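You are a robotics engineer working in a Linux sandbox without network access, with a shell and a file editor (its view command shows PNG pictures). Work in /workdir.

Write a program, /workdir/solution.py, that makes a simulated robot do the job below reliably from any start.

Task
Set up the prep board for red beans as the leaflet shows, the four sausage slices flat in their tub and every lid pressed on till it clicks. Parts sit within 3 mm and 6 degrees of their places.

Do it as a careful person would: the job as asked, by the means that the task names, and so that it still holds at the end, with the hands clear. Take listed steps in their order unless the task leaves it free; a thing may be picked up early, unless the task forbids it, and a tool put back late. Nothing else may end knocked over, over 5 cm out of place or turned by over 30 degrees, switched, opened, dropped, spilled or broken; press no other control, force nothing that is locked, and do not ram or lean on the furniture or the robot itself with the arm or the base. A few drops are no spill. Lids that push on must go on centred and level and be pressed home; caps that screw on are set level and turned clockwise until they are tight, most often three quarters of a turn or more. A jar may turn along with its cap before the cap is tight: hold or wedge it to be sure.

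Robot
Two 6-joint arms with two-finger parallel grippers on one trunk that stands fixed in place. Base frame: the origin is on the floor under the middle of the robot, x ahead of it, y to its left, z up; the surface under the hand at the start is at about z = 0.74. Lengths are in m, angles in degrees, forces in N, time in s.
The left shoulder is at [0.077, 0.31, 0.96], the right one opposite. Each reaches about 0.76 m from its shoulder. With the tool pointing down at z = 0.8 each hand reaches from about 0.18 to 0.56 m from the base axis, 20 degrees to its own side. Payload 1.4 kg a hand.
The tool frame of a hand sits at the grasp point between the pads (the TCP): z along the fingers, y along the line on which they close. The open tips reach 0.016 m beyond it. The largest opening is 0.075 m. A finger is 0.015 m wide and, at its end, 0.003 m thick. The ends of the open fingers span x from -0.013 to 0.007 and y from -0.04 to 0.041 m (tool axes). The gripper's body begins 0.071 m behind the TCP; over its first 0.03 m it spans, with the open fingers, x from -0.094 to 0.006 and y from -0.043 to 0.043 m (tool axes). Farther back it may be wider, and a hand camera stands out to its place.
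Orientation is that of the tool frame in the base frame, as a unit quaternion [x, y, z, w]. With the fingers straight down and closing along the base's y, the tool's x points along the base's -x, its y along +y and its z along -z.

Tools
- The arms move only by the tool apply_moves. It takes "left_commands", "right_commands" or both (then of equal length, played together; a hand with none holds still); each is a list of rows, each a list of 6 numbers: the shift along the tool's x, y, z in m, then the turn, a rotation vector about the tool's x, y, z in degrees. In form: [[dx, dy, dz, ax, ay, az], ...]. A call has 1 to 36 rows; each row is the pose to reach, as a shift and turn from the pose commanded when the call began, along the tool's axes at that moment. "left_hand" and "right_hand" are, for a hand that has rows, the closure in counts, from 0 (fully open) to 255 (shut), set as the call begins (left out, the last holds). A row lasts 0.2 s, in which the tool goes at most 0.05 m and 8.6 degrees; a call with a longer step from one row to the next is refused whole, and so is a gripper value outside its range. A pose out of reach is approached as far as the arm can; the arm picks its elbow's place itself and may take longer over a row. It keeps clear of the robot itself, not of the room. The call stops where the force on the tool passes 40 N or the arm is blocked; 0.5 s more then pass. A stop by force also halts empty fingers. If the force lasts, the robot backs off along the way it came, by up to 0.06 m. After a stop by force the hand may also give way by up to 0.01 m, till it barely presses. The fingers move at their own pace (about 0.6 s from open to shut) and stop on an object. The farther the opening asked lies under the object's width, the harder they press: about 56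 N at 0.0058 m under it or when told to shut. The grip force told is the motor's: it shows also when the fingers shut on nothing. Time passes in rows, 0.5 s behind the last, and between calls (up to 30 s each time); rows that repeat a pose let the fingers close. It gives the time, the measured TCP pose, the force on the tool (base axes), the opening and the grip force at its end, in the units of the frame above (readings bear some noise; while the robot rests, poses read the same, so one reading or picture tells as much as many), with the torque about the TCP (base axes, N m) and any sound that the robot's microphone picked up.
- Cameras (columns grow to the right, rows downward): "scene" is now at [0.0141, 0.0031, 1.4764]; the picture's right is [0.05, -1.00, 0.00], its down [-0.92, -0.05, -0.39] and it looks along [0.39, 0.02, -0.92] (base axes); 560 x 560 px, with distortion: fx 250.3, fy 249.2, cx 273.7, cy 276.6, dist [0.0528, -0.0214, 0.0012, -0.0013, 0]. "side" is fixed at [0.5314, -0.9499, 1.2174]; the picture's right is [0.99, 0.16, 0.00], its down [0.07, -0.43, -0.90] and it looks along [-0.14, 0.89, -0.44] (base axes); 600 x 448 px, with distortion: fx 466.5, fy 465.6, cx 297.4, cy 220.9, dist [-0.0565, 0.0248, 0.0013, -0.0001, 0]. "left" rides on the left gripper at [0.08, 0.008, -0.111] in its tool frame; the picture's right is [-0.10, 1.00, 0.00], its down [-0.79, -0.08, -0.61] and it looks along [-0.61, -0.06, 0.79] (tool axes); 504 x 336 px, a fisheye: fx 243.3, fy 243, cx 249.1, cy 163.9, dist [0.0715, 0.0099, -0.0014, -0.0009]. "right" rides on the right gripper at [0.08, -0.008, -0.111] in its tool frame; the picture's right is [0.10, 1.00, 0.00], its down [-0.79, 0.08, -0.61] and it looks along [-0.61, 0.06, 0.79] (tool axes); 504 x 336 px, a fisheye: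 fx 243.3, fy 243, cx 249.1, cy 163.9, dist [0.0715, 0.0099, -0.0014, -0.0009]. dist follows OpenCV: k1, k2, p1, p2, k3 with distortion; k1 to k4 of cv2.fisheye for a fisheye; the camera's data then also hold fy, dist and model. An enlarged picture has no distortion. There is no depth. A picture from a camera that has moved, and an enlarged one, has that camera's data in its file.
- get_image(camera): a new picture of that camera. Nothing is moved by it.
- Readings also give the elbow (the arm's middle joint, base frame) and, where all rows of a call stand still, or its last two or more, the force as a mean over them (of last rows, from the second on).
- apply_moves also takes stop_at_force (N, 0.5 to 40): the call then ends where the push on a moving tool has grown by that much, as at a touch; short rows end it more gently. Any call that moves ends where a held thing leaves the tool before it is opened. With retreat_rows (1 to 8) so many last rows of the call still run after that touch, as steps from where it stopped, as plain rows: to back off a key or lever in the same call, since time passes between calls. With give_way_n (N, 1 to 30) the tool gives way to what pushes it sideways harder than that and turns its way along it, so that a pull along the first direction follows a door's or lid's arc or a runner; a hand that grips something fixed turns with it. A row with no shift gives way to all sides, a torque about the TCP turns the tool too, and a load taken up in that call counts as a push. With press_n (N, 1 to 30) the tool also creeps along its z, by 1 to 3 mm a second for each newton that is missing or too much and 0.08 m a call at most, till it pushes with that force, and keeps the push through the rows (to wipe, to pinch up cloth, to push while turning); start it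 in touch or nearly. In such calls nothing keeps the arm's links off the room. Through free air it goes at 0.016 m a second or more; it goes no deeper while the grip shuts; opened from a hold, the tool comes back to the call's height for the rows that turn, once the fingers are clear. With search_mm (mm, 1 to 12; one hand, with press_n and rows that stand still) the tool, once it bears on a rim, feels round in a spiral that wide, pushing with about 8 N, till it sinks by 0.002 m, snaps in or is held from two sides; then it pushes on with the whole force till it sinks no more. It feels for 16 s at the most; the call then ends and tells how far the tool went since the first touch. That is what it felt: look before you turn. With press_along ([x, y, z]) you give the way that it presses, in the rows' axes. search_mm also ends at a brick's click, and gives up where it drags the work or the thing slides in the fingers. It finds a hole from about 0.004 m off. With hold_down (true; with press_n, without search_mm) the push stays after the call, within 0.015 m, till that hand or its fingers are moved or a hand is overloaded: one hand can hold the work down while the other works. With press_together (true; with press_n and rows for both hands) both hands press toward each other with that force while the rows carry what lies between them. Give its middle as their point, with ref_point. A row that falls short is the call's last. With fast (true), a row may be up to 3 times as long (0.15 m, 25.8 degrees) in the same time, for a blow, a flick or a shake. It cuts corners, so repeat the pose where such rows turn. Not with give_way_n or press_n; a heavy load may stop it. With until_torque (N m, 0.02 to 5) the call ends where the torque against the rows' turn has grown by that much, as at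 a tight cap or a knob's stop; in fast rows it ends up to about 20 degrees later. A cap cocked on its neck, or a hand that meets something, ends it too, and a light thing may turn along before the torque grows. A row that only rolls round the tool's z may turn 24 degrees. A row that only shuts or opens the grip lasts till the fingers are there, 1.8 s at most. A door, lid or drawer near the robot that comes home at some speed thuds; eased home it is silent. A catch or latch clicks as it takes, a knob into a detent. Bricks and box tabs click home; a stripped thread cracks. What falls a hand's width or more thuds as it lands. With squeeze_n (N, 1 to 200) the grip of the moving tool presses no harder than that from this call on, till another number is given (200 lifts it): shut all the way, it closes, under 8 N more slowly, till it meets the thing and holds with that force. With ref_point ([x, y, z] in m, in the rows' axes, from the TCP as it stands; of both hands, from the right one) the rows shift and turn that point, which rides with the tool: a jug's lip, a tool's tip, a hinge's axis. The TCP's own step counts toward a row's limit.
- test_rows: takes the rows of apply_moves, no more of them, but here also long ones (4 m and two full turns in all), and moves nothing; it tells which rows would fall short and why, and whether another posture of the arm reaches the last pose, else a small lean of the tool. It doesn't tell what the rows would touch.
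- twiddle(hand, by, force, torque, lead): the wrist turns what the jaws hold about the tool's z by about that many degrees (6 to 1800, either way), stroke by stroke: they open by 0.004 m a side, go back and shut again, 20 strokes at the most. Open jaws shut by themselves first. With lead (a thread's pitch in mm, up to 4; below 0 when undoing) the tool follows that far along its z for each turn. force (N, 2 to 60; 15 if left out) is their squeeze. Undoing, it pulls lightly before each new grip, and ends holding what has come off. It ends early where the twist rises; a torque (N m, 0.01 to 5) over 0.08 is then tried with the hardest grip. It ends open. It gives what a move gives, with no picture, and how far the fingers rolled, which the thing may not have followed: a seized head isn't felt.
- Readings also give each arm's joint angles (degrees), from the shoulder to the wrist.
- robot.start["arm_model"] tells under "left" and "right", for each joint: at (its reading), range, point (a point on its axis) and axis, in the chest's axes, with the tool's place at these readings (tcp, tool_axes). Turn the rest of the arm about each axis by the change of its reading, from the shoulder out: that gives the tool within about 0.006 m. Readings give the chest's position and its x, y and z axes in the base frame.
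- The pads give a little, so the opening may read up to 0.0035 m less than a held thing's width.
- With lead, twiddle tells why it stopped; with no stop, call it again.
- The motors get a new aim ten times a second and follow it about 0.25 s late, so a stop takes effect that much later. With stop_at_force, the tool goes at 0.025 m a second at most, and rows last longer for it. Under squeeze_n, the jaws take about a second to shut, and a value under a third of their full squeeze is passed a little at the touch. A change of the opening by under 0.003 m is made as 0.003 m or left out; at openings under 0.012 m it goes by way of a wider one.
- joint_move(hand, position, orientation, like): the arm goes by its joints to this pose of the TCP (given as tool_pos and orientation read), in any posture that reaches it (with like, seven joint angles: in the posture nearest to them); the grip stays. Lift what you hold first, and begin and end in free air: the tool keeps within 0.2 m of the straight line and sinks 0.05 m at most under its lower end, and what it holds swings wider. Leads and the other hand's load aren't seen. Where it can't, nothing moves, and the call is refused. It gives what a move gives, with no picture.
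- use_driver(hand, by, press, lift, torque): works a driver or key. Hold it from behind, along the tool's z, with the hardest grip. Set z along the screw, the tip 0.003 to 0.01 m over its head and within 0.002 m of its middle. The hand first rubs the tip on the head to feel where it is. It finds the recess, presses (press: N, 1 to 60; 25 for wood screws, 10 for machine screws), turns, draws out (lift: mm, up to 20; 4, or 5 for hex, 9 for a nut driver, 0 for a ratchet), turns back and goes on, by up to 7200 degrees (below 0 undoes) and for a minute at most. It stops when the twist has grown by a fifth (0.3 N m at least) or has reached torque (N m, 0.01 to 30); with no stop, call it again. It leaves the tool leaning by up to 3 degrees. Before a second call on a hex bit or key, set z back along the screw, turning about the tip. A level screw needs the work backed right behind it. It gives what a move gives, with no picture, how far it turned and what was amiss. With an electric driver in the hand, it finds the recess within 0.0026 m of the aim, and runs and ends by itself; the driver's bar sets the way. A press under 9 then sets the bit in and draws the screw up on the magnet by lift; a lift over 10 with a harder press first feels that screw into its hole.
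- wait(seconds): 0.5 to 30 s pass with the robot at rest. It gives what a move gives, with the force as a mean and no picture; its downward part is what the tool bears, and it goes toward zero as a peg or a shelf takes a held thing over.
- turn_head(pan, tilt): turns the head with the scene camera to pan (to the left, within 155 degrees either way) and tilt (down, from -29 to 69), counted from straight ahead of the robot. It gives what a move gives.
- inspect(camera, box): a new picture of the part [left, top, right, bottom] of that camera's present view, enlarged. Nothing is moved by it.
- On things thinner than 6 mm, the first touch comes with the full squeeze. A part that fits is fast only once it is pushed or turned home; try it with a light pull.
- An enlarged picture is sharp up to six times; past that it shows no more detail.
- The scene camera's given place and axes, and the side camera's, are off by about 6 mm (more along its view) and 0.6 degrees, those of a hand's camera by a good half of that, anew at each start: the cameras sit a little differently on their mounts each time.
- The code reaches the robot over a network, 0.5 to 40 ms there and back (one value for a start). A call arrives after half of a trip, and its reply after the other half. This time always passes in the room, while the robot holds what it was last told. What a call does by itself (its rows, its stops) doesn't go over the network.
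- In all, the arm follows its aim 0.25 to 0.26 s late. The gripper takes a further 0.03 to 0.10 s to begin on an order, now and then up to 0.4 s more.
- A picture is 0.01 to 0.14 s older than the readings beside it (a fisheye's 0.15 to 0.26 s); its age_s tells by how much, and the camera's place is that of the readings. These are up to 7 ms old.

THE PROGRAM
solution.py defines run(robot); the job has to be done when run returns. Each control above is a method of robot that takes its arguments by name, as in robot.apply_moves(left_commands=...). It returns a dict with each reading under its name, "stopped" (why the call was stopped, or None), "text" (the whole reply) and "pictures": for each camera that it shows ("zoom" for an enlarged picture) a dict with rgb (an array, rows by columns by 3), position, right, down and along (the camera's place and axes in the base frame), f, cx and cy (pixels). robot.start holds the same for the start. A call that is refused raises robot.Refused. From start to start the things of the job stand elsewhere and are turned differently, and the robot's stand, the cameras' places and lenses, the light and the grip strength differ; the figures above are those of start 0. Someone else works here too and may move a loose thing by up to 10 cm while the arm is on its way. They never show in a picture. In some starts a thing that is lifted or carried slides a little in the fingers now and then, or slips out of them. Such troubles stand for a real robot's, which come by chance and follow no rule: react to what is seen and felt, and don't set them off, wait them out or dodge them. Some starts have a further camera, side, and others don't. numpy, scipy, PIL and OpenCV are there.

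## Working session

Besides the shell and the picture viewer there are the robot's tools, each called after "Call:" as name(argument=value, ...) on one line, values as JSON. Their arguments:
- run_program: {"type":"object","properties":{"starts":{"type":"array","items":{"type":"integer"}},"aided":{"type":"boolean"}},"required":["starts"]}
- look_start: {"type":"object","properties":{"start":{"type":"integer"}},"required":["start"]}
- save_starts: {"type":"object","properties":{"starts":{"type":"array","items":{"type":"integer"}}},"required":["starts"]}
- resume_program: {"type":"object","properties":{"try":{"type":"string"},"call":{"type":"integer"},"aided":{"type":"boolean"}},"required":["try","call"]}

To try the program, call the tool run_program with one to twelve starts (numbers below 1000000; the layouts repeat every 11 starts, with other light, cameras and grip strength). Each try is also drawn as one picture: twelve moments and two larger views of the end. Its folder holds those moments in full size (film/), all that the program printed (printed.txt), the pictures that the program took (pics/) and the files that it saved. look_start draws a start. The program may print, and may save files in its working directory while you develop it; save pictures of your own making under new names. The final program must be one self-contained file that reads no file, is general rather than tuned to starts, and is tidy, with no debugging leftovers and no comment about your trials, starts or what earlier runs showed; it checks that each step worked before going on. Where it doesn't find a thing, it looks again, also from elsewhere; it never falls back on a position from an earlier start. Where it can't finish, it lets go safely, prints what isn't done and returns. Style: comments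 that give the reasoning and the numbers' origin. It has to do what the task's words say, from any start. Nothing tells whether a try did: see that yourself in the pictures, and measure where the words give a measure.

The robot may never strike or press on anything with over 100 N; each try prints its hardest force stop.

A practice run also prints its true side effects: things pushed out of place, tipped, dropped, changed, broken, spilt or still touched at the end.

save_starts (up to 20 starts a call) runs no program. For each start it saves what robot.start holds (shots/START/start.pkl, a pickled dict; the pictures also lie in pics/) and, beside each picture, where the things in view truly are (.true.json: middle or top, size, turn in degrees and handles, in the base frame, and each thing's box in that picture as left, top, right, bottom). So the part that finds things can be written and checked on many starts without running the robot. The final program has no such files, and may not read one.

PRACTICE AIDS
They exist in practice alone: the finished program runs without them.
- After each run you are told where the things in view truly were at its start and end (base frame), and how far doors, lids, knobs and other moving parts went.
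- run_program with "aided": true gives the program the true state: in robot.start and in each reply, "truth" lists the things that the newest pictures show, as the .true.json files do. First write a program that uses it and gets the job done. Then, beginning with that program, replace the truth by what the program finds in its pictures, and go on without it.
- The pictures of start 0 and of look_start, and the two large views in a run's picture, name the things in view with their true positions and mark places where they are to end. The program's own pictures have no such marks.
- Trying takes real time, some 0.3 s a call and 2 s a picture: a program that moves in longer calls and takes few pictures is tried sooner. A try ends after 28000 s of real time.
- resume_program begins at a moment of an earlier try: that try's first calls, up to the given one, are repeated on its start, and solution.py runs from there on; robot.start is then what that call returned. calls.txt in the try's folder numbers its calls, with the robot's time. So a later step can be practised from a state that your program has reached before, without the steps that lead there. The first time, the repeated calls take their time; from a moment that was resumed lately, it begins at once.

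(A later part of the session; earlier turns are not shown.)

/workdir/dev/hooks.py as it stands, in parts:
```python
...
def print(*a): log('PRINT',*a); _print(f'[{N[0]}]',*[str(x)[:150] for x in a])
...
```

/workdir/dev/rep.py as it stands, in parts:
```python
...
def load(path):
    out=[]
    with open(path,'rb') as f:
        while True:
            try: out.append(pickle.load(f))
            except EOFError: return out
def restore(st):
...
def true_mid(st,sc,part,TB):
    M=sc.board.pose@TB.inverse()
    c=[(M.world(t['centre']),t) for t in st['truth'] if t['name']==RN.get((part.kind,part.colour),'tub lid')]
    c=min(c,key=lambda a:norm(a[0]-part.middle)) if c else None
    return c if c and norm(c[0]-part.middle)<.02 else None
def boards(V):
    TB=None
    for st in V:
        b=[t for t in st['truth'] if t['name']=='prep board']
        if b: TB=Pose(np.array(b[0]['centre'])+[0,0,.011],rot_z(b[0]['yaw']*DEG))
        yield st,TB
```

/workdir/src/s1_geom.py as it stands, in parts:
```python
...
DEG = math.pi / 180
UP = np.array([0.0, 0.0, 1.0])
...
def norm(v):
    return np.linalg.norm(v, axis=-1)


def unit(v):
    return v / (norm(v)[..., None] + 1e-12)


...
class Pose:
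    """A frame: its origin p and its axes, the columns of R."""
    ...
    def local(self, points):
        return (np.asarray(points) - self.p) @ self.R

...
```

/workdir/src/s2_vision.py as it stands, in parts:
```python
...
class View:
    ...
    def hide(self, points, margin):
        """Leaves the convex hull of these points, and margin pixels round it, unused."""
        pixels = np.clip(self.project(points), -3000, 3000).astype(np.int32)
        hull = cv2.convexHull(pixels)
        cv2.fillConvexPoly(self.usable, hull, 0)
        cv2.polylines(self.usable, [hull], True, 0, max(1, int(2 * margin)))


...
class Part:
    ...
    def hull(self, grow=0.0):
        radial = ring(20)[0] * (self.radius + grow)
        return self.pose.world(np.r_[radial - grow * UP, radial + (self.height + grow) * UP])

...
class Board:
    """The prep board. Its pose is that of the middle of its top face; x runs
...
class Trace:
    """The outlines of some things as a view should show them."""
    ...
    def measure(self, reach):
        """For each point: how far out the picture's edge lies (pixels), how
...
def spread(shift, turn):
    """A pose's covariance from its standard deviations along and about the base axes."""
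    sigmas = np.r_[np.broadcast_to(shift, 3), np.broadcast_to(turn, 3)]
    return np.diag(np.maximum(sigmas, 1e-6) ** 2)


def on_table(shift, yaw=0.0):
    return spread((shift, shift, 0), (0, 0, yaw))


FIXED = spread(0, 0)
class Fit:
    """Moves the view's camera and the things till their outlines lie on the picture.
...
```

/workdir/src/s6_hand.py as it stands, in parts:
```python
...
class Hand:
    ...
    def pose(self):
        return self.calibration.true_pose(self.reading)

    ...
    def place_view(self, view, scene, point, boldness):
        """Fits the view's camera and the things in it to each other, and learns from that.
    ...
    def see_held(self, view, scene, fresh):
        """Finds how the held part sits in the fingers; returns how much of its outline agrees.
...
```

```bash
cd /workdir; cat src/s7_*.py; cat dev/hooks.py dev/rep.py dev/a24.py dev/mk.sh dev/lib.py
```

```text
# ---------------------------------------------------------------------------
# The job
# ---------------------------------------------------------------------------

# Soft food dents from 7 N on; the plastic parts weigh under 1 N.
SQUEEZE = {'tub': 15, 'jar': 15, 'lid': 15, 'slice': 4}
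# Push fits take up to about 25 N; the robot stops by itself at 40 N.
LID_FORCE = 32
# A part takes up to five moves if all goes well: drawing in, two stopovers, placing, pressing.
MOST_MOVES = 12


class Job:

    def __init__(self, robot):
        self.robot = robot
        self.scene = Scene()
        self.hands = [Hand(robot, side) for side in SIDES]
        self.out = None  # the hand that is over the table
        self.hold = None  # how it holds what it holds
        self.moves, self.drags, self.presses = (collections.Counter() for _ in range(3))

    # --- Getting about -----------------------------------------------------

    def travel(self, hand, goal, opening=None):
        """Brings a hand above goal, the other one out of its way first."""
        if self.out not in (None, hand):
            self.park()
        self.out = hand
        route = plan_route(hand, goal, Room(self.scene, [hand.held]))
        if not route:
            raise Trouble(f'the {hand.side} hand has no free way to {goal.p.round(3)}')
        here = hand.pose
        if route[0].p[2] > here.p[2] + 0.002:
            # Slowly out of the narrow first, and the fingers move only once they are clear.
            hand.follow([here.shifted(UP * min(rise, route[0].p[2] - here.p[2]))
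                         for rise in (0.004, 0.01, 0.02, 0.04, 1)], rest=0)
        # A picture is up to 0.26 s old, so the soft wrist has to be at rest well before it.
        hand.follow(route[1:], rest=5, opening=opening)

    def park(self):
        if self.out:
            self.travel(self.out, parked(self.out.side))
            self.out = None

    # --- Looking -----------------------------------------------------------

    def head_view(self):
        """The head's whole picture, and a sharper one of the table made of three enlargements."""
        robot = self.robot
        whole = View(robot.get_image(camera='scene')['pictures']['scene'])
        pictures = []
        for y in (0.41, 0, -0.41):
            corners = whole.project(np.array([(x, y + dy, z) for x, z in ((0.22, TABLE_Z), (0.83, 0.8))
                                              for dy in (-0.27, 0.27)]))
            box = np.r_[np.maximum(corners.min(0), 0), np.minimum(corners.max(0), whole.size)]
            pictures.append(robot.inspect(camera='scene', box=[int(v) for v in box])['pictures']['zoom'])
        return whole, stitch(pictures)

    def first_survey(self):
        scene = self.scene
        for hand in self.hands:
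            hand.send(joint_sweep(hand.side, hand.reading, parked(hand.side)), FULL_OPENING)
        for pan, tilt in ((0, 58), (0, 50), (10, 62), (-10, 62)):
            self.robot.turn_head(pan=pan, tilt=tilt)
            self.robot.wait(seconds=0.5)
            whole, view = self.head_view()
            table = table_tone(view)
            scene.board, scene.leaflet = find_board(view, table), find_leaflet(view, table)
            if scene.board:
                scene.wall = find_wall(whole)
                return scene.search(view)
        raise Trouble('the prep board is not to be seen')

    def survey(self):
        self.park()
        _, view = self.head_view()
        self.scene.review(view)
        self.scene.search(view)

    def stand_over(self, hand, azimuth, distance, z, turn, tilt):
        """Brings the hand over the table and returns the point under it. Angles count toward its own side."""
        mirror = SIDES[hand.side] * DEG
        point = arm_base(hand.side) * (1, 1, 0) + rot_z(azimuth * mirror) @ (distance, 0, z)
        self.travel(hand, Pose(point, tool_axes((azimuth + turn) * mirror, tilt * DEG)), FULL_OPENING)
        return np.r_[point[:2], TABLE_Z]

    def calibrate(self, hand):
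        """Three views from unlike postures tell the joints' errors apart."""
        for posture in ((-35, 0.40, 0.93, 0, 15), (-30, 0.42, 0.90, 40, 10), (-15, 0.48, 0.90, -25, 35)):
            point = self.stand_over(hand, *posture)
            hand.see_fingers(hand.picture(hand.pose.p, 100))
            hand.place_view(hand.picture(), self.scene, point, 8)

    def seek(self, part):
        """Looks for a part with the head, then with the hands, which see behind things."""
        self.survey()
        for hand, azimuth, tilt in itertools.product(self.hands, (-40, -15, 10), (0, 25)):
            if part.pose is not None:
                return
            point = self.stand_over(hand, azimuth, 0.42, 1.02, 0, tilt)
            view = hand.picture()
            hand.place_view(view, self.scene, point, 8)
            self.scene.search(view)

    def look(self, hand, target, point, half=140, fresh=False):
        """Takes a picture round a point, where the target has to be, and learns from it."""
        for boldness in (5, 10, 10):
            view = hand.picture(point, half) if half else hand.picture()
            fit = hand.place_view(view, self.scene, point, boldness)
            there = target is None or fit and fit.support[target] > 0.3
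            if hand.held:
                hand.see_held(view, self.scene, fresh)
            if there and not hand.suspected:
                return
            # From a little higher there are other things in front and behind.
            hand.follow([hand.pose.shifted(UP * 0.02)], rest=5)
        hand.suspected = None
        if not there:
            raise Trouble(f'the {target} is not where it was')

    # --- Handling ----------------------------------------------------------

    def take(self, stance, part):
        hand, opening, depth = stance.hand, approach_opening(part), stance.hold.depth
        self.travel(hand, stance.tool(part.pose.p), opening)
        for half in (0, 140, 140, 140):
            self.look(hand, part, part.middle, half)
            hover = stance.tool(part.pose.p).shifted(UP * (depth + 0.012))
            if half and norm(hover.p - hand.pose.p) < 0.005:
                break
            hand.settle(hover, 0.003, rest=3)
        grasp = stance.tool(part.pose.p)
        hand.settle(grasp.shifted(UP * (depth + 0.005)), 0.0018)
        if hand.settle(grasp, 0.0015, 0.005, stop_at_force=8) > 0.45 * depth:
            raise Trouble(f'the fingers did not get down round the {part}')
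        hand.held, hand.in_hand, self.hold = part, hand.pose.inverse() @ part.pose, stance.hold
        hand.grip(0, 7, squeeze_n=SQUEEZE[part.kind])
        # Closing, the fingers push it to their middle.
        hand.in_hand = hand.pose.inverse() @ part.pose
        hand.in_hand.p[1] = 0
        if abs(hand.opening - 2 * part.radius) > 0.005:
            hand.grip(opening)
            hand.held = None
            raise Trouble(f'the fingers did not close on the {part}')

    def line_up(self, stance, target, aim, height):
        """Brings the held part level to this height over aim(), which pictures of the target refine.

        Returns the tool's pose with the part at the aim."""
        hand, part = stance.hand, stance.hand.held
        axes = stance.tool(aim()).R
        self.travel(hand, hand.carrying(axes, aim()))
        self.look(hand, target, aim(), 0, fresh=True)
        for _ in range(3):
            hand.settle(hand.carrying(axes, aim() + UP * (height + 0.006)), 0.003, rest=3)
            self.look(hand, target, aim())
            if norm((part.pose.p - aim())[:2]) < 0.004 and part.pose.lean < 2.5 * DEG:
                break
        hand.settle(hand.carrying(axes, aim() + UP * height), 0.0009, CREEP)
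        return hand.carrying(axes, aim())

    def let_go(self, hand, opening):
        part = hand.held
        if hand.has_lost_hold():
            raise Trouble(f'the {part} has left the fingers')
        hand.grip(opening)
        part.pose = Pose((hand.pose @ hand.in_hand).p)
        hand.held = None

    def set_down(self, stance):
        hand, part = stance.hand, stance.hand.held
        axes = stance.tool(stance.foot).R
        self.travel(hand, hand.carrying(axes, stance.foot))
        self.look(hand, None, stance.foot, 0, fresh=True)
        down = hand.carrying(axes, stance.foot)
        hand.settle(down.shifted(UP * 0.012), 0.002)
        hand.lower(down, 5)
        self.let_go(hand, approach_opening(part))
        part.pose.p[2], part.doubt = TABLE_Z, on_table(0.003)

    def seat(self, stance):
        hand, part, board = stance.hand, stance.hand.held, self.scene.board
        for _ in range(3):
            down = self.line_up(stance, board, lambda: board.seat(part), Board.DEPTH + 0.004)
            if hand.lower(down, 8) < Board.DEPTH / 2:
                self.let_go(hand, release_opening(part))
                part.pose, part.doubt = Pose(board.seat(part)), spread((0.0008, 0.0008, 0.0003), (DEG, DEG, 0))
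                return
        raise Trouble(f'the {part} does not go into its recess')

    def fill_in(self, stance):
        hand, part, scene = stance.hand, stance.hand.held, self.scene
        tub = scene.host(part)
        down = self.line_up(stance, tub, lambda: tub.top, 0.005)
        # Opened inside the tub's mouth, the fingertips would take hold of it.
        tips = down.world([(x, y, TIP) for x in (-0.0045, 0.007) for y in (-0.02, 0.02)])[:, 2].min()
        hand.settle(down.shifted(UP * (tub.top[2] + 0.0045 - tips)), 0.0009, CREEP)
        self.let_go(hand, release_opening(part))
        if hand.opening < release_opening(part) - 0.002:
            hand.grip(hand.opening - 0.006)
        below = sum(other in scene.placed for other in scene.slices)
        part.pose, part.doubt = Pose(tub.pose.p + UP * (0.003 + below * part.height)), FIXED

    def put_on(self, stance):
        hand, lid, scene = stance.hand, stance.hand.held, self.scene
        clicks = hand.clicks
        down = self.line_up(stance, scene.host(lid), lambda: scene.goal(lid), LID_RESTING + 0.004)
        hand.lower(down, 6)
        self.let_go(hand, release_opening(lid))
        lid.pose, lid.doubt = Pose(scene.goal(lid)), spread(0.001, (DEG, DEG, 0))
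        self.presses[lid] = 0
        if hand.clicks > clicks:
            scene.clicked.append(lid)

    def press_home(self, lid):
        """Presses on the lid's middle with the shut fingertips; held by its rim, it would slip first."""
        scene = self.scene
        self.presses[lid] += 1
        room = Room(scene, [lid, scene.host(lid)] + scene.slices)
        options = by_cost(Stance(hand, Hold(lid, tilt, 0.0, 0.0), lid.pose.p, room, 0.0)
                          for hand in self.hands for tilt in TILTS if tilt > 0)
        if not options:
            raise Trouble(f'no hand gets at the {lid} to press it')
        stance = min(options, key=lambda option: option.cost + 0.3 * (option.hand is not self.out))
        hand, clicks = stance.hand, stance.hand.clicks
        self.travel(hand, stance.tool(lid.pose.p), FULL_OPENING)
        self.look(hand, lid, lid.middle)
        hand.grip(0, squeeze_n=40)
        touch = stance.tool(lid.pose.p)
        hand.settle(touch.shifted(UP * 0.007), 0.0015)
        try:
            hand.press(touch.shifted(UP * 0.002), LID_FORCE)
        finally:
            if hand.clicks > clicks:
                scene.clicked.append(lid)
                lid.pose = Pose(scene.host(lid).top - LID_HOME * UP)
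        if lid not in scene.clicked:
            raise Trouble(f'the {lid} has not clicked')

    def draw_in(self, drag, part):
        hand = drag.hand
        self.drags[part] += 1
        self.travel(hand, drag.tool(part.pose.p, part.height), FULL_OPENING)
        self.look(hand, part, part.middle)
        hand.grip(0, squeeze_n=40)
        hand.settle(drag.tool(part.pose.p, part.height + 0.012), 0.002)
        # The wrist yields 1 mm to 0.4 N here, so this deep an aim presses with 2 to 3 N.
        on = drag.tool(part.pose.p, part.height - 0.006)
        hand.follow([on], CREEP)
        hand.follow([on.shifted(drag.pull * share) for share in np.linspace(0.2, 1, 5)], 0.005)
        part.pose = None
        self.survey()

    # --- The order of things -----------------------------------------------

    def carry(self, part, pick, put):
        scene = self.scene
        for_good = norm(put.foot - scene.goal(part)) < 0.01
        self.take(pick, part)
        if for_good:
            {'tub': self.seat, 'jar': self.seat, 'slice': self.fill_in, 'lid': self.put_on}[part.kind](put)
            scene.placed.append(part)
        else:
            self.set_down(put)

    def advance(self, todo):
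        """Makes one move that brings one of these parts on."""
        scene = self.scene
        for part in todo:
            if part in scene.placed:
                self.moves[part] += 1
                return self.press_home(part)
        for part in (part for part in todo if part.pose is not None):
            move = plan_move(self.hands, scene, part, scene.goal(part), scene.host(part))
            # From 0.68 m on, a grasp needs a straight elbow, or the camera nearly on the table.
            drag = self.drags[part] < 3 and plan_drag(self.hands, scene, part, 0.68 if move else 0.62)
            if move or drag:
                self.moves[part] += 1
                return self.draw_in(drag, part) if drag else self.carry(part, *move)
        part = todo[0]
        self.moves[part] += 3
        if part.pose is None:
            return self.seek(part)
        clearing = plan_clearing(self.hands, scene, part)
        if not clearing:
            raise Trouble(f'there is no way to bring the {part} to its place')
        self.carry(clearing[0], *clearing[1])

    def pending(self):
        """What is left to do of the first unfinished step of the leaflet."""
        scene = self.scene
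        for parts in (scene.tubs, scene.slices, scene.lids, scene.jars):
            todo = [part for part in parts if not scene.is_done(part) and self.moves[part] < MOST_MOVES
                    and scene.host(part) in scene.placed + [None]]
            if todo:
                # The hand reaches over the nearer places, so the farthest is filled first.
                return sorted(todo, key=lambda part: -min(bearing(side, scene.goal(part))[1] for side in SIDES))
        return []

    def free_hand(self):
        """Sets down on a free place whatever the hand still holds."""
        hand = self.out
        if not hand or not hand.held:
            return
        part = hand.held
        hand.send([])
        if hand.has_lost_hold():
            hand.held, part.pose = None, None
            return
        room = Room(self.scene, [part])
        spots = free_spots(room, part)
        for spot in spots[np.argsort(norm(spots - hand.pose.p))]:
            stance = Stance(hand, self.hold, spot, room, approach_opening(part))
            if stance.cost < self.hold.cost + 1:
                return self.set_down(stance)
        raise Trouble(f'there is no place to set the {part} down')

    def work(self):
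        self.first_survey()
        for hand in self.hands[::-1]:
            self.calibrate(hand)
        # The head checks on everything after each step of the leaflet, and after any trouble.
        step, setbacks = 'tub', 0
        while setbacks < 25:
            try:
                self.free_hand()
                todo = self.pending()
                if not todo or todo[0].kind != step:
                    self.survey()
                    todo = self.pending()
                    if not todo:
                        return
                    step = todo[0].kind
                self.advance(todo)
            except (Trouble, self.robot.Refused) as trouble:
                print(f'Trouble: {trouble}.')
                step, setbacks = None, setbacks + 1
import pickle,time as _time
np.set_printoptions(precision=4,suppress=True,linewidth=200)
MM=np.array([1e3,1e3,1e3,1/DEG,1/DEG,1/DEG])
LOG=open('log.txt','w'); REC=[]; N=[0]; VIEWS=[]
_print=print
def log(*a): _print(f'[{N[0]}]',*a,file=LOG,flush=True)
def r1(v,k=1): return np.round(np.asarray(v,float),k).tolist()
class Spy:
    def __init__(s,robot): s._r=robot; s.start=robot.start; s.Refused=robot.Refused
    def __getattr__(s,n):
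        f=getattr(s._r,n)
        def g(**k):
            r=f(**k); N[0]+=1
            if 'truth' in r and r['truth']: TRUTH[:]=r['truth']; track(r['truth'])
            if r.get('heard') and n!='apply_moves': log('HEARD',n,r['heard'])
            return r
        return g
TRUTH=[]; KNOWN=[]; JOB=[None]
def track(T):
    # logs true moves of things that no hand holds
    for t in T:
        c=np.array(t['centre']); same=[k for k in KNOWN if k['name']==t['name']]
        k=min(same,key=lambda k:norm(np.array(k['centre'])-c)) if same else None
        if k is None or norm(np.array(k['centre'])-c)>.003 or abs((k.get('tilt') or 0)-(t.get('tilt') or 0))>8:
            j=JOB[0]; held=j and j.out and j.out.held
            if held and norm(j.out.pose.p-c)<.05:
                log('   TRUE in hand',t['name'],r1(j.out.pose.local((j.scene.board.pose@TB[0].inverse()).world(c))*1e3) if TB[0] else '','tilt',t.get('tilt')); continue
            if N[0]>12: log('   TRUE new place',t['name'],t['centre'],'tilt',t.get('tilt'),'nearest old',k and k['centre'])
            if k is not None and t['name'] not in('tub lid','thick sausage slice'): KNOWN.remove(k)
            KNOWN.append(t)
def save(view,things,others,name,scale=1.5):
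    im=cv2.resize(view.rgb,None,fx=scale,fy=scale,interpolation=cv2.INTER_CUBIC)[...,::-1].copy()
    tr=Trace(view,things,others); f,c,v=tr.measure(2.0)
    for u,ff,cc,vv in zip(tr.pixels,f,c,v):
        if vv: cv2.circle(im,tuple((((u+.5)*scale-.5)*8).astype(int)),8,(255,255,0) if cc>.2 and abs(ff)<1.2 else (255,0,255),-1,shift=3)
    cv2.putText(im,name,(5,20),0,.7,(0,0,255),2); cv2.imwrite(name+'.jpg',im)
def wrapm(cls,name,after=None,before=None):
    f=getattr(cls,name)
    def g(self,*a,**k):
        if before: before(self,*a,**k)
        r=f(self,*a,**k)
        if after: after(self,r,*a,**k)
        return r
    setattr(cls,name,g)
def _send(h,r,commands,opening=None,*a,**k):
    rp=h.reply; extra=[l for l in rp['text'].split('\n') if l.split(':')[0].strip() not in rp and 'truth' not in l[:12] and not l.startswith(('head','stopped'))]
    log(f"  {h.side[0]} send n={len(commands)} t={rp['time']} {k or ''} op={opening} z={h.pose.p[2]:.4f} err={r1((commands[-1] if commands else h.command).step_to(h.reading)*MM)} F={r1(h.force)} w={h.opening} g={rp[h.side+'_grip_force']}",'TOUCH' if r else '',*[e[:200] for e in extra],*[f'{k}={rp[k]}' for k in rp if 'sound' in k or 'heard' in k])
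    if commands: REC.append((N[0],h.side,commands[-1].p,commands[-1].R,h.reading.p,h.reading.R,h.force,rp[h.side+'_ft_torque'],rp[h.side+'_joint angles'],r))
wrapm(Hand,'send',_send)
def _pv(h,f,view,scene,point,bold):
    log('  view',None if f is None else (round(float(f.overall),2),f.points_on_edge),'corr',r1(h.calibration.expected.step_to(view.pose)*MM),'' if f is None else {str(t):round(float(f.support[t]),2) for t in f.things if f.seen[t]>.4 and (f.support[t]<.5 or norm(t.pose.p-point)<.045)})
    for t in scene.parts:
        if t is not h.held and norm(t.middle-point)<.02: log('   target',t,true_err(t,scene))
    if not h.held: save(view,[t for t in scene.things if t.kind!='leaflet'],scene.things,f'v{N[0]:04d}')
wrapm(Hand,'place_view',_pv)
def _sh0(h,view,scene,fresh): h._ih=h.in_hand
def _sh(h,r,view,scene,fresh):
    log('  held',h.held,round(float(r),2),'SUSPECT '+str(r1(h._ih.step_to(h.suspected)*MM)) if h.suspected else '','change',r1(h._ih.step_to(h.in_hand)*MM),'lean',round(h.held.pose.lean/DEG,1),'foot',h.held.pose.p,true_err(h.held,scene))
    save(view,[t for t in scene.things if t.kind!='leaflet'],scene.things,f'v{N[0]:04d}')
wrapm(Hand,'see_held',_sh,_sh0)
wrapm(Hand,'see_fingers',lambda h,r,v:log('  fingers',r,r1(camera_mount(h.side).step_to(h.mount)*MM)))
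def desc(st): return f"{st.hand.side} tilt {round(st.hold.tilt/DEG)} bite {st.hold.bite*1e3:.0f} rel {round(wrap(st.heading-bearing(st.hand.side,st.foot)[0])/DEG)} at {st.foot} r={bearing(st.hand.side,st.foot)[1]:.3f} cost {st.cost:.1f}"
for _n in ('take','set_down','seat','fill_in','put_on','press_home'):
    if hasattr(Job,_n): wrapm(Job,_n,None,lambda j,st,*a,_n=_n,**k:log(_n.upper(),*a,desc(st) if isinstance(st,Stance) else st))
wrapm(Job,'draw_in',None,lambda j,d,p:log('DRAW_IN',p,p.pose.p,d.hand.side,d.pull))
wrapm(Job,'seek',None,lambda j,p:log('SEEK',p))
wrapm(Hand,'lower',lambda h,r,*a:log('  lower',h.held,'left',r1(r*1e3)))
wrapm(Scene,'forget',None,lambda sc,p:log('FORGET',p,p.pose.p,p in sc.placed))
def _rv(sc,view):
    pickle.dump(dict(n=N[0],png=cv2.imencode('.png',view.rgb)[1],usable=cv2.imencode('.png',view.usable.astype(np.uint8))[1],focal=view.focal,centre=view.centre,pose=(view.pose.p,view.pose.R),parts=[None if p.pose is None else (p.pose.p,p.pose.R,p.doubt) for p in sc.all_parts],placed=[sc.all_parts.index(p) for p in sc.placed],board=(sc.board.pose.p,sc.board.pose.R,sc.board.doubt),leaflet=sc.leaflet and (sc.leaflet.pose.p,sc.leaflet.pose.R),wall=sc.wall,truth=list(KNOWN)),open(f'head{N[0]:04d}.pkl','wb'))
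wrapm(Scene,'review',None,_rv)
def print(*a): log('PRINT',*a); _print(f'[{N[0]}]',*[str(x)[:150] for x in a])
for _n in ('survey','first_survey'):
    wrapm(Job,_n,lambda j,r,*a,_n=_n,**k:log(_n.upper(),len(j.scene.parts),'missing',[str(p) for p in j.scene.all_parts if p.pose is None]))
def dump(j):
    pickle.dump(REC,open('rec.pkl','wb'))

NAMES={('tub','yellow'):'celery tub',('tub','green'):'pepper tub',('tub','white'):'onion tub',('tub','red'):'sausage tub',('jar','orange'):'cajun seasoning jar',('jar','black'):'black pepper jar',('jar','yellow'):'bouillon jar',('jar','brown'):'thyme jar',('slice','meat'):'thick sausage slice'}
TB=[None]
def true_of(part,scene):
    b=[t for t in TRUTH if t['name']=='prep board']
    if b: TB[0]=Pose(np.array(b[0]['centre'])+[0,0,.011],rot_z(b[0]['yaw']*DEG))
    if TB[0] is None: return None
    M=scene.board.pose@TB[0].inverse()
    c=[(M.world(t['centre']),t) for t in TRUTH if t['name']==NAMES.get((part.kind,part.colour),'tub lid' if part.kind=='lid' else '')]
    return min(c,key=lambda a:norm(a[0]-part.middle)) if c else None
def true_err(part,scene):
    c=true_of(part,scene)
    return '' if c is None else f"| est-true {r1((part.middle-c[0])*1e3)} tilt {c[1].get('tilt')}"
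def _keep(h,view,scene,point,bold):
    st=dict(n=N[0],png=cv2.imencode('.png',view.rgb)[1],lens={k:getattr(view,k) for k in('focal','centre','model','dist')},side=h.side,point=point,reading=(h.reading.p,h.reading.R),mount=(h.mount.p,h.mount.R),mount_doubt=h.mount_doubt,opening=h.opening,
      cal=(h.calibration.state.copy(),h.calibration.doubt.copy(),h.calibration.last_view.p,h.calibration.last_view.R),held=scene.all_parts.index(h.held) if h.held else None,in_hand=(h.in_hand.p,h.in_hand.R) if h.held else None,
      parts=[None if p.pose is None else (p.pose.p,p.pose.R,p.doubt) for p in scene.all_parts],board=(scene.board.pose.p,scene.board.pose.R,scene.board.doubt),leaflet=scene.leaflet and (scene.leaflet.pose.p,scene.leaflet.pose.R),wall=scene.wall,truth=list(TRUTH))
    with open('views.pkl','ab') as f: pickle.dump(st,f)
wrapm(Hand,'place_view',None,_keep)

def run(robot):
    j=JOB[0]=Job(Spy(robot))
    try: j.work()
    except Exception as e:
        import traceback; log(traceback.format_exc()); _print('CRASH',repr(e)[:200])
    finally:
        dump(j); log('END',[str(p) for p in j.scene.all_parts[1:] if not j.scene.is_done(p)])
from lib import *
def load(path):
    out=[]
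    with open(path,'rb') as f:
        while True:
            try: out.append(pickle.load(f))
            except EOFError: return out
def restore(st):
    sc=Scene(); sc.board=Board(Pose(*st['board'][:2])); sc.board.doubt=st['board'][2]; sc.wall=st['wall']
    if st['leaflet']: sc.leaflet=Leaflet(Pose(*st['leaflet']))
    for p,x in zip(sc.all_parts,st['parts']):
        if x: p.pose,p.doubt=Pose(*x[:2]),x[2]
    h=Hand.__new__(Hand); h.side=st['side']; h.calibration=c=Calibration(h.side)
    c.state,c.doubt,c.last_view=st['cal'][0].copy(),st['cal'][1].copy(),Pose(*st['cal'][2:])
    h.mount,h.mount_doubt,h.opening,h.reading=Pose(*st['mount']),st['mount_doubt'],st['opening'],Pose(*st['reading'])
    h.held=None if st['held'] is None else sc.all_parts[st['held']]; h.in_hand=st['in_hand'] and Pose(*st['in_hand'])
    L=st['lens']; v=View(dict(rgb=cv2.imdecode(st['png'],1),f=L['focal'][0],fy=L['focal'][1],cx=L['centre'][0],cy=L['centre'][1],model=L['model'],dist=L['dist'],right=(1,0,0),down=(0,1,0),along=(0,0,1),position=(0,0,0)))
    return sc,h,v
RN={v:k for k,v in NAMES.items()}
def true_mid(st,sc,part,TB):
    M=sc.board.pose@TB.inverse()
    c=[(M.world(t['centre']),t) for t in st['truth'] if t['name']==RN.get((part.kind,part.colour),'tub lid')]
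    c=min(c,key=lambda a:norm(a[0]-part.middle)) if c else None
    return c if c and norm(c[0]-part.middle)<.02 else None
def boards(V):
    TB=None
    for st in V:
        b=[t for t in st['truth'] if t['name']=='prep board']
        if b: TB=Pose(np.array(b[0]['centre'])+[0,0,.011],rot_z(b[0]['yaw']*DEG))
        yield st,TB
from rep import *
np.set_printoptions(precision=1,sign=' ',floatmode='fixed')
for run in sys.argv[1:]:
    for st,TB in boards(load(f'../runs/{run}/views.pkl')):
        if st['held'] is None: continue
        sc,h,v=restore(st); p=h.held
        if p.kind!='lid' or norm(st['point']-sc.host(p).top)>.04: continue
        tub=sc.host(p); t0=tub.top
        f=h.place_view(v,sc,st['point'],5); s=h.see_held(v,sc,bool(v.model))
        a,b=true_mid(st,sc,p,TB),true_mid(st,sc,tub,TB)
        if not b: continue
        tool=h.pose; R=rot_z(math.atan2(-tool.R[0,1],tool.R[1,1])); tt=b[0]+UP*.03
        print(run[4:],st['n'],p.colour[:3],'tilt',round(180-tool.lean/DEG),f'sup {s:.2f} {f and f.support[tub]:.2f}','tubtop before',(t0-tt)@R*1e3,'after',(tub.top-tt)@R*1e3,'seat',(sc.board.seat(tub)+UP*.06-tt)@R*1e3,'lid',a and (p.middle-a[0])@R*1e3)
#!/bin/bash
cd /workdir/dev && cat "$@" > ../solution.py
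import glob,pickle,json,sys,time
for _f in sorted(glob.glob('/workdir/src/s*.py')): exec(compile(open(_f).read(),_f,'exec'))
np.set_printoptions(precision=4,suppress=True,linewidth=200)
NAMES={'celery tub':('tub','yellow'),'pepper tub':('tub','green'),'onion tub':('tub','white'),'sausage tub':('tub','red'),'cajun seasoning jar':('jar','orange'),'black pepper jar':('jar','black'),'bouillon jar':('jar','yellow'),'thyme jar':('jar','brown'),'thick sausage slice':('slice','meat')}
def truth_things(s):
    T={}
    for f in glob.glob(f'/workdir/shots/{s}/pics/*.true.json'):
        for t in json.load(open(f))['things']: T[(t['name'],tuple(t['centre']))]=t
    out=[]
    for t in T.values():
        c=np.array(t['centre'])
        if t['name']=='prep board': out.insert(0,Board(Pose(c+[0,0,.011],rot_z(t['yaw']*DEG))))
        elif t['name'] in NAMES: out.append(Part(*NAMES[t['name']],Pose(c-[0,0,t['size'][2]/2])))
    return out
def draw(view,things,others=None,scale=2,reach=2.0):
    im=cv2.resize((view.rgb*(0.6+0.4*view.usable[...,None])).astype(np.uint8),None,fx=scale,fy=scale,interpolation=cv2.INTER_CUBIC)[...,::-1].copy()
    tr=Trace(view,things,others or things); f,c,v=tr.measure(reach)
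    for u,ff,cc,vv in zip(tr.pixels,f,c,v):
        if vv: cv2.circle(im,tuple((((u+.5)*scale-.5)*8).astype(int)),8,(255,255,0) if cc>.2 and abs(ff)<1.2 else (255,0,255),-1,shift=3)
    return im
def grid(ims,cols,name):
    h=max(i.shape[0] for i in ims); w=max(i.shape[1] for i in ims); o=np.zeros((h*((len(ims)-1)//cols+1),w*cols,3),np.uint8)
    for k,i in enumerate(ims): o[k//cols*h:k//cols*h+i.shape[0],k%cols*w:k%cols*w+i.shape[1]]=i
    cv2.imwrite(f'/workdir/pics/{name}.png',o)
```

```bash
cd /workdir/dev; sed -i "s/h=Hand.__new__(Hand); h.side=st\['side'\];/h=Hand.__new__(Hand); h.suspected=None; h.side=st['side'];/" rep.py; time python3 a24.py 015_start3 015_start7 018_start12 018_start20
```

```text
start3 211 red tilt 28 sup 0.50 0.62 tubtop before [ 1.3  0.9 -0.9] after [ 1.0  0.7 -1.0] seat [-1.1  0.0 -0.0] lid None
start3 213 red tilt 28 sup 0.45 0.48 tubtop before [ 0.9  0.4 -1.0] after [-0.3 -0.1 -1.0] seat [-1.1  0.0 -0.0] lid None
start3 329 whi tilt 24 sup 0.44 0.73 tubtop before [-1.6  1.2  0.0] after [-0.2  0.6  0.1] seat [-0.6  0.0 -0.0] lid [-1.8  0.3  0.4]
start3 331 whi tilt 24 sup 0.36 0.67 tubtop before [-0.5  0.6  0.1] after [-1.4  0.1  0.1] seat [-0.6  0.0 -0.0] lid [-1.3 -0.6  0.6]
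start3 449 gre tilt 49 sup 0.61 0.92 tubtop before [-1.5 -0.0 -0.5] after [ 1.0  0.3 -0.4] seat [-1.2  0.1 -0.0] lid [-6.2 -0.4  4.2]
start3 453 gre tilt 55 sup 0.79 0.80 tubtop before [ 2.0 -0.1 -0.4] after [ 2.3  0.4 -0.2] seat [-1.2  0.1 -0.0] lid [ 4.7 -0.2 -2.7]
start3 577 yel tilt 35 sup 0.50 0.60 tubtop before [-0.4  0.6  0.2] after [-0.3  0.1  0.1] seat [-0.3 -0.8 -0.0] lid [-2.1 -0.5  0.0]
start3 580 yel tilt 35 sup 0.45 0.67 tubtop before [ 0.0 -0.1  0.1] after [ 0.5 -0.7  0.0] seat [-0.3 -0.8 -0.0] lid [-1.7 -0.8 -0.3]
start7 209 yel tilt 39 sup 0.58 0.74 tubtop before [ 2.4  0.5 -0.6] after [ 1.4 -0.5 -0.7] seat [ 0.7 -0.2  0.0] lid [-1.6 -0.8  1.9]
start7 211 yel tilt 38 sup 0.38 0.59 tubtop before [ 2.4  0.4 -0.7] after [ 1.0  0.1 -0.8] seat [ 0.7 -0.2  0.0] lid [-0.6 -0.3  0.7]
start7 327 gre tilt 55 sup 0.51 0.72 tubtop before [ 0.4 -0.1 -0.5] after [ 1.8 -0.6 -0.6] seat [ 1.0  0.5  0.0] lid [-4.8 -0.1 -3.6]
start7 329 gre tilt 55 sup 1.00 0.66 tubtop before [ 2.1 -0.2 -0.6] after [ 2.0  0.1 -0.5] seat [ 1.0  0.5  0.0] lid [ 3.2  0.8 -0.3]
start7 448 whi tilt 10 sup 0.41 0.86 tubtop before [-0.3 -1.6 -0.4] after [ 0.5 -0.9 -0.4] seat [-0.8  0.0 -0.0] lid [ 1.3 -0.3 -0.8]
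start7 450 whi tilt 4 sup 0.67 0.50 tubtop before [ 0.2 -1.0 -0.4] after [ 0.2 -1.0 -0.4] seat [-0.8  0.0 -0.0] lid [-1.2 -0.6 -1.8]
start7 575 red tilt 29 sup 0.45 0.61 tubtop before [-1.4 -1.1 -1.0] after [-0.3 -0.0 -0.9] seat [-0.3 -1.6 -0.0] lid None
start7 577 red tilt 29 sup 0.40 0.62 tubtop before [ 0.9 -0.7 -0.9] after [ 2.8 -0.9 -1.0] seat [-0.3 -1.6 -0.0] lid None
start7 579 red tilt 29 sup 0.46 0.57 tubtop before [ 2.3 -0.8 -1.0] after [ 0.5 -1.6 -1.2] seat [-0.3 -1.6 -0.0] lid None
start12 399 red tilt 42 sup 0.67 0.75 tubtop before [ 2.5 -1.0 -0.7] after [ 1.4 -1.0 -0.9] seat [ 0.0  0.0  0.0] lid None
start12 402 red tilt 42 sup 0.34 0.75 tubtop before [ 1.5 -0.3 -0.9] after [ 1.2 -0.8 -1.1] seat [ 0.0  0.0  0.0] lid None
start12 454 whi tilt 50 sup 0.36 0.82 tubtop before [ 1.2 -0.3  0.2] after [ 0.8 -0.5 -0.0] seat [ 0.0  0.0 -0.0] lid [-2.2 -0.6  0.2]
start12 456 whi tilt 49 sup 0.42 0.69 tubtop before [ 1.2  0.2 -0.0] after [ 1.4  0.1 -0.2] seat [ 0.0  0.0  0.0] lid [-1.9 -0.5  0.6]
start12 560 gre tilt 28 sup 0.53 0.46 tubtop before [ 3.3  1.9 -1.1] after [ 1.7  0.3 -1.1] seat [ 0.5 -0.8 -0.0] lid [-0.6  0.6  0.9]
start12 562 gre tilt 28 sup 0.38 0.04 tubtop before [ 2.1 -0.2 -1.1] after [ 2.1 -0.2 -1.1] seat [ 0.5 -0.8 -0.0] lid [ 0.3  0.1 -0.1]
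start12 564 gre tilt 28 sup 0.43 0.45 tubtop before [ 2.1 -0.2 -1.1] after [ 1.7 -0.7 -1.2] seat [ 0.5 -0.8 -0.0] lid [ 0.0 -0.7 -0.5]
start12 611 yel tilt 28 sup 0.53 0.51 tubtop before [ 1.3  0.3 -0.9] after [ 1.5 -0.7 -1.0] seat [ 0.7 -0.7 -0.0] lid [-1.0 -0.5  0.6]
start12 613 yel tilt 28 sup 0.45 0.64 tubtop before [ 1.7 -0.6 -1.0] after [ 2.3 -0.2 -1.0] seat [ 0.7 -0.7 -0.0] lid [-1.2 -0.4  0.2]
start20 256 yel tilt 34 sup 0.57 0.73 tubtop before [ 2.9 -0.8 -0.9] after [ 1.7 -0.7 -0.9] seat [ 0.8  0.2  0.0] lid [-0.3 -0.6  0.1]
start20 258 yel tilt 33 sup 0.39 0.61 tubtop before [ 1.7 -0.7 -0.9] after [ 0.3 -0.4 -1.1] seat [ 0.8  0.2  0.0] lid [-0.6 -0.6  0.3]
start20 286 gre tilt 24 sup 0.48 0.49 tubtop before [ 1.7 -0.4 -0.5] after [ 1.2  0.4 -0.6] seat [ 1.2  0.1  0.0] lid [-0.7 -0.3  0.0]
start20 288 gre tilt 23 sup 0.42 0.35 tubtop before [ 1.1  0.8 -0.6] after [ 1.1  0.8 -0.6] seat [ 1.2  0.1  0.0] lid [-0.0  0.3 -0.7]
start20 317 whi tilt 42 sup 0.19 0.86 tubtop before [-0.2 -0.3 -0.6] after [-0.2  0.4 -0.5] seat [ 0.2  0.0  0.0] lid [-2.6  0.2  2.0]
start20 319 whi tilt 42 sup 0.08 0.84 tubtop before [-0.0  0.6 -0.5] after [-0.6  0.2 -0.5] seat [ 0.2  0.0  0.0] lid [-1.7 -0.1  0.5]
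start20 359 red tilt 47 sup 0.73 0.75 tubtop before [ 2.2 -0.9 -1.2] after [ 2.0 -0.2 -1.4] seat [ 0.6  0.0  0.0] lid None
start20 361 red tilt 47 sup 0.50 0.88 tubtop before [ 2.6  0.0 -1.4] after [ 2.5 -0.2 -1.6] seat [ 0.6  0.0  0.0] lid None
real	0m11.041s
user	0m18.964s
sys	0m0.526s
```

```bash
cd /workdir/dev; cat > a25.py <<'EOF'
from rep import *
import collections
R=collections.defaultdict(list)
for run in sys.argv[1:]:
    for st,TB in boards(load(f'../runs/{run}/views.pkl')):
        if TB is None: continue
        sc,h,v=restore(st)
        if st['lens']['model']: continue
        f=h.place_view(v,sc,st['point'],5)
        if not f: continue
        if h.held: h.see_held(v,sc,False)
        good=[]
        for p in sc.parts:
            if p.kind=='plate' or p is h.held: continue
            c=true_mid(st,sc,p,TB)
            if c and norm(c[0]-p.middle)<.004 and not c[1].get('tilt'):
                p.pose=Pose(c[0]-UP*p.height/2); good.append(p)
        things=good+[sc.board]
        others=[t for t in sc.things if t is not h.held]
        if h.held:
            v.hide(h.held.hull(0.002),0)
        fit=Fit(v,{t:(on_table(0.0003) if t.kind!='board' else FIXED) for t in things},others,spread(.003,DEG),0)
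        if fit.points_on_edge<120: continue
        tr=Trace(v,things,others); fo,cl,iv=tr.measure(3.0)
        for i in np.nonzero((cl>.3)&iv)[0]:
            t=things[tr.owner[i]]; l=t.pose.local(tr.points[i]); e=t.pose.local(v.pose.p)
            d=norm(tr.points[i]-v.pose.p)
            if d>.22: continue
            mm=fo[i]/norm(tr.gain[i])*1e3
            if t.kind=='board':
                if abs(l[0])>.164 or abs(l[1])>.081: k='edge' if l[2]>-.01 else 'foot'
                else:
                    k='dot'
                    for y,r,dy,cols in Board.ROWS.values():
                        for x in Board.COLUMNS:
                            o=l[:2]-(x,y)
                            if abs(norm(o)-r-.0007)<.0012: k=f'recess{r}'+('near' if o@(e[:2]-l[:2])>0 else 'far')
                R['board',k,''].append(mm); continue
            c=unit(l[:2])@unit(e[:2]); pos='near' if c>.6 else 'far' if c<-.4 else 'lat'
            k='side' if .002<l[2]<t.height-.002 else 'bot' if l[2]<=.002 else 'bore' if norm(l[:2])<t.radius-.002 else 'top'
            R[t.kind,k,pos].append(mm)
            if k in('top','side') and pos!='near': R[t.kind,'zz',t.colour].append(mm)
for k in sorted(R):
    a=np.array(R[k]); print(k,len(a),f'{np.median(a):.2f} {1.48*np.median(abs(a-np.median(a))):.2f}')
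EOF
time python3 a25.py 015_start3 015_start7 018_start12 018_start20; python3 - <<'EOF'
import pickle
f=open('/workdir/runs/018_start20/views.pkl','rb')
for i in range(60): st=pickle.load(f)
for t in st['truth'][:6]: print(t)
EOF
```

```text
('board', 'dot', '') 1997 0.09 0.44
('board', 'edge', '') 2510 0.04 0.09
('board', 'foot', '') 407 -0.31 0.32
('board', 'recess0.0188far', '') 1235 -0.01 0.12
('board', 'recess0.0188near', '') 1155 0.07 0.27
('board', 'recess0.0278far', '') 130 0.00 0.11
('board', 'recess0.0278near', '') 2328 0.21 0.39
('jar', 'bot', 'lat') 38 -0.16 0.33
('jar', 'bot', 'near') 128 -0.03 0.26
('jar', 'side', 'lat') 339 -0.24 0.52
('jar', 'top', 'far') 338 -0.04 0.26
('jar', 'top', 'lat') 195 -0.17 0.27
('jar', 'zz', 'black') 263 -0.12 0.30
('jar', 'zz', 'brown') 245 -0.21 0.43
('jar', 'zz', 'orange') 171 -0.11 0.22
('jar', 'zz', 'yellow') 193 -0.06 0.33
('lid', 'bot', 'lat') 450 0.08 0.32
('lid', 'bot', 'near') 161 0.18 0.22
('lid', 'side', 'lat') 531 -0.14 0.38
('lid', 'side', 'near') 6 -0.15 0.07
('lid', 'top', 'far') 1258 0.06 0.16
('lid', 'top', 'lat') 1197 -0.05 0.37
('lid', 'top', 'near') 783 0.04 0.17
('lid', 'zz', 'green') 1060 -0.11 0.33
('lid', 'zz', 'white') 1277 0.09 0.19
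('lid', 'zz', 'yellow') 649 -0.09 0.31
('slice', 'bot', 'lat') 102 -0.43 0.45
('slice', 'bot', 'near') 143 0.03 0.13
('slice', 'side', 'lat') 24 -0.47 0.24
('slice', 'top', 'far') 172 -0.02 0.20
('slice', 'top', 'lat') 212 -0.04 0.16
('slice', 'top', 'near') 159 -0.04 0.08
('slice', 'zz', 'meat') 408 -0.05 0.20
('tub', 'bore', 'far') 118 -0.10 0.22
('tub', 'bore', 'lat') 1323 -0.18 0.21
('tub', 'bore', 'near') 1223 -0.11 0.16
('tub', 'bot', 'lat') 92 0.10 0.16
('tub', 'bot', 'near') 201 -0.05 0.17
('tub', 'side', 'lat') 3025 -0.01 0.50
('tub', 'side', 'near') 14 1.53 0.16
('tub', 'top', 'far') 1157 -0.10 0.17
('tub', 'top', 'lat') 770 -0.04 0.26
('tub', 'top', 'near') 10 0.23 0.09
('tub', 'zz', 'green') 1003 -0.12 0.27
('tub', 'zz', 'red') 1698 -0.14 0.49
('tub', 'zz', 'white') 1293 0.04 0.21
('tub', 'zz', 'yellow') 958 -0.03 0.42
{'name': 'prep board', 'centre': [0.514, -0.135, 0.751], 'size': [0.33, 0.164, 0.022], 'yaw': -94.0, 'tilt': 0, 'foot_top_z': [0.74, 0.762]}
{'name': 'celery tub', 'centre': [0.565, -0.018, 0.778], 'size': [0.054, 0.054, 0.06], 'yaw': -171.0, 'tilt': 0, 'foot_top_z': [0.748, 0.808]}
{'name': 'pepper tub', 'centre': [0.559, -0.097, 0.778], 'size': [0.054, 0.054, 0.06], 'yaw': -113.0, 'tilt': 0, 'foot_top_z': [0.748, 0.808]}
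{'name': 'onion tub', 'centre': [0.554, -0.177, 0.778], 'size': [0.054, 0.054, 0.06], 'yaw': -151.0, 'tilt': 0, 'foot_top_z': [0.748, 0.808]}
{'name': 'sausage tub', 'centre': [0.547, -0.258, 0.778], 'size': [0.054, 0.054, 0.06], 'yaw': 101.0, 'tilt': 0, 'foot_top_z': [0.748, 0.808]}
{'name': 'cajun seasoning jar', 'centre': [0.32, 0.236, 0.768], 'size': [0.036, 0.036, 0.056], 'yaw': 97.0, 'tilt': 0, 'foot_top_z': [0.74, 0.796]}
real	1m38.490s
user	3m6.969s
sys	0m1.359s
```

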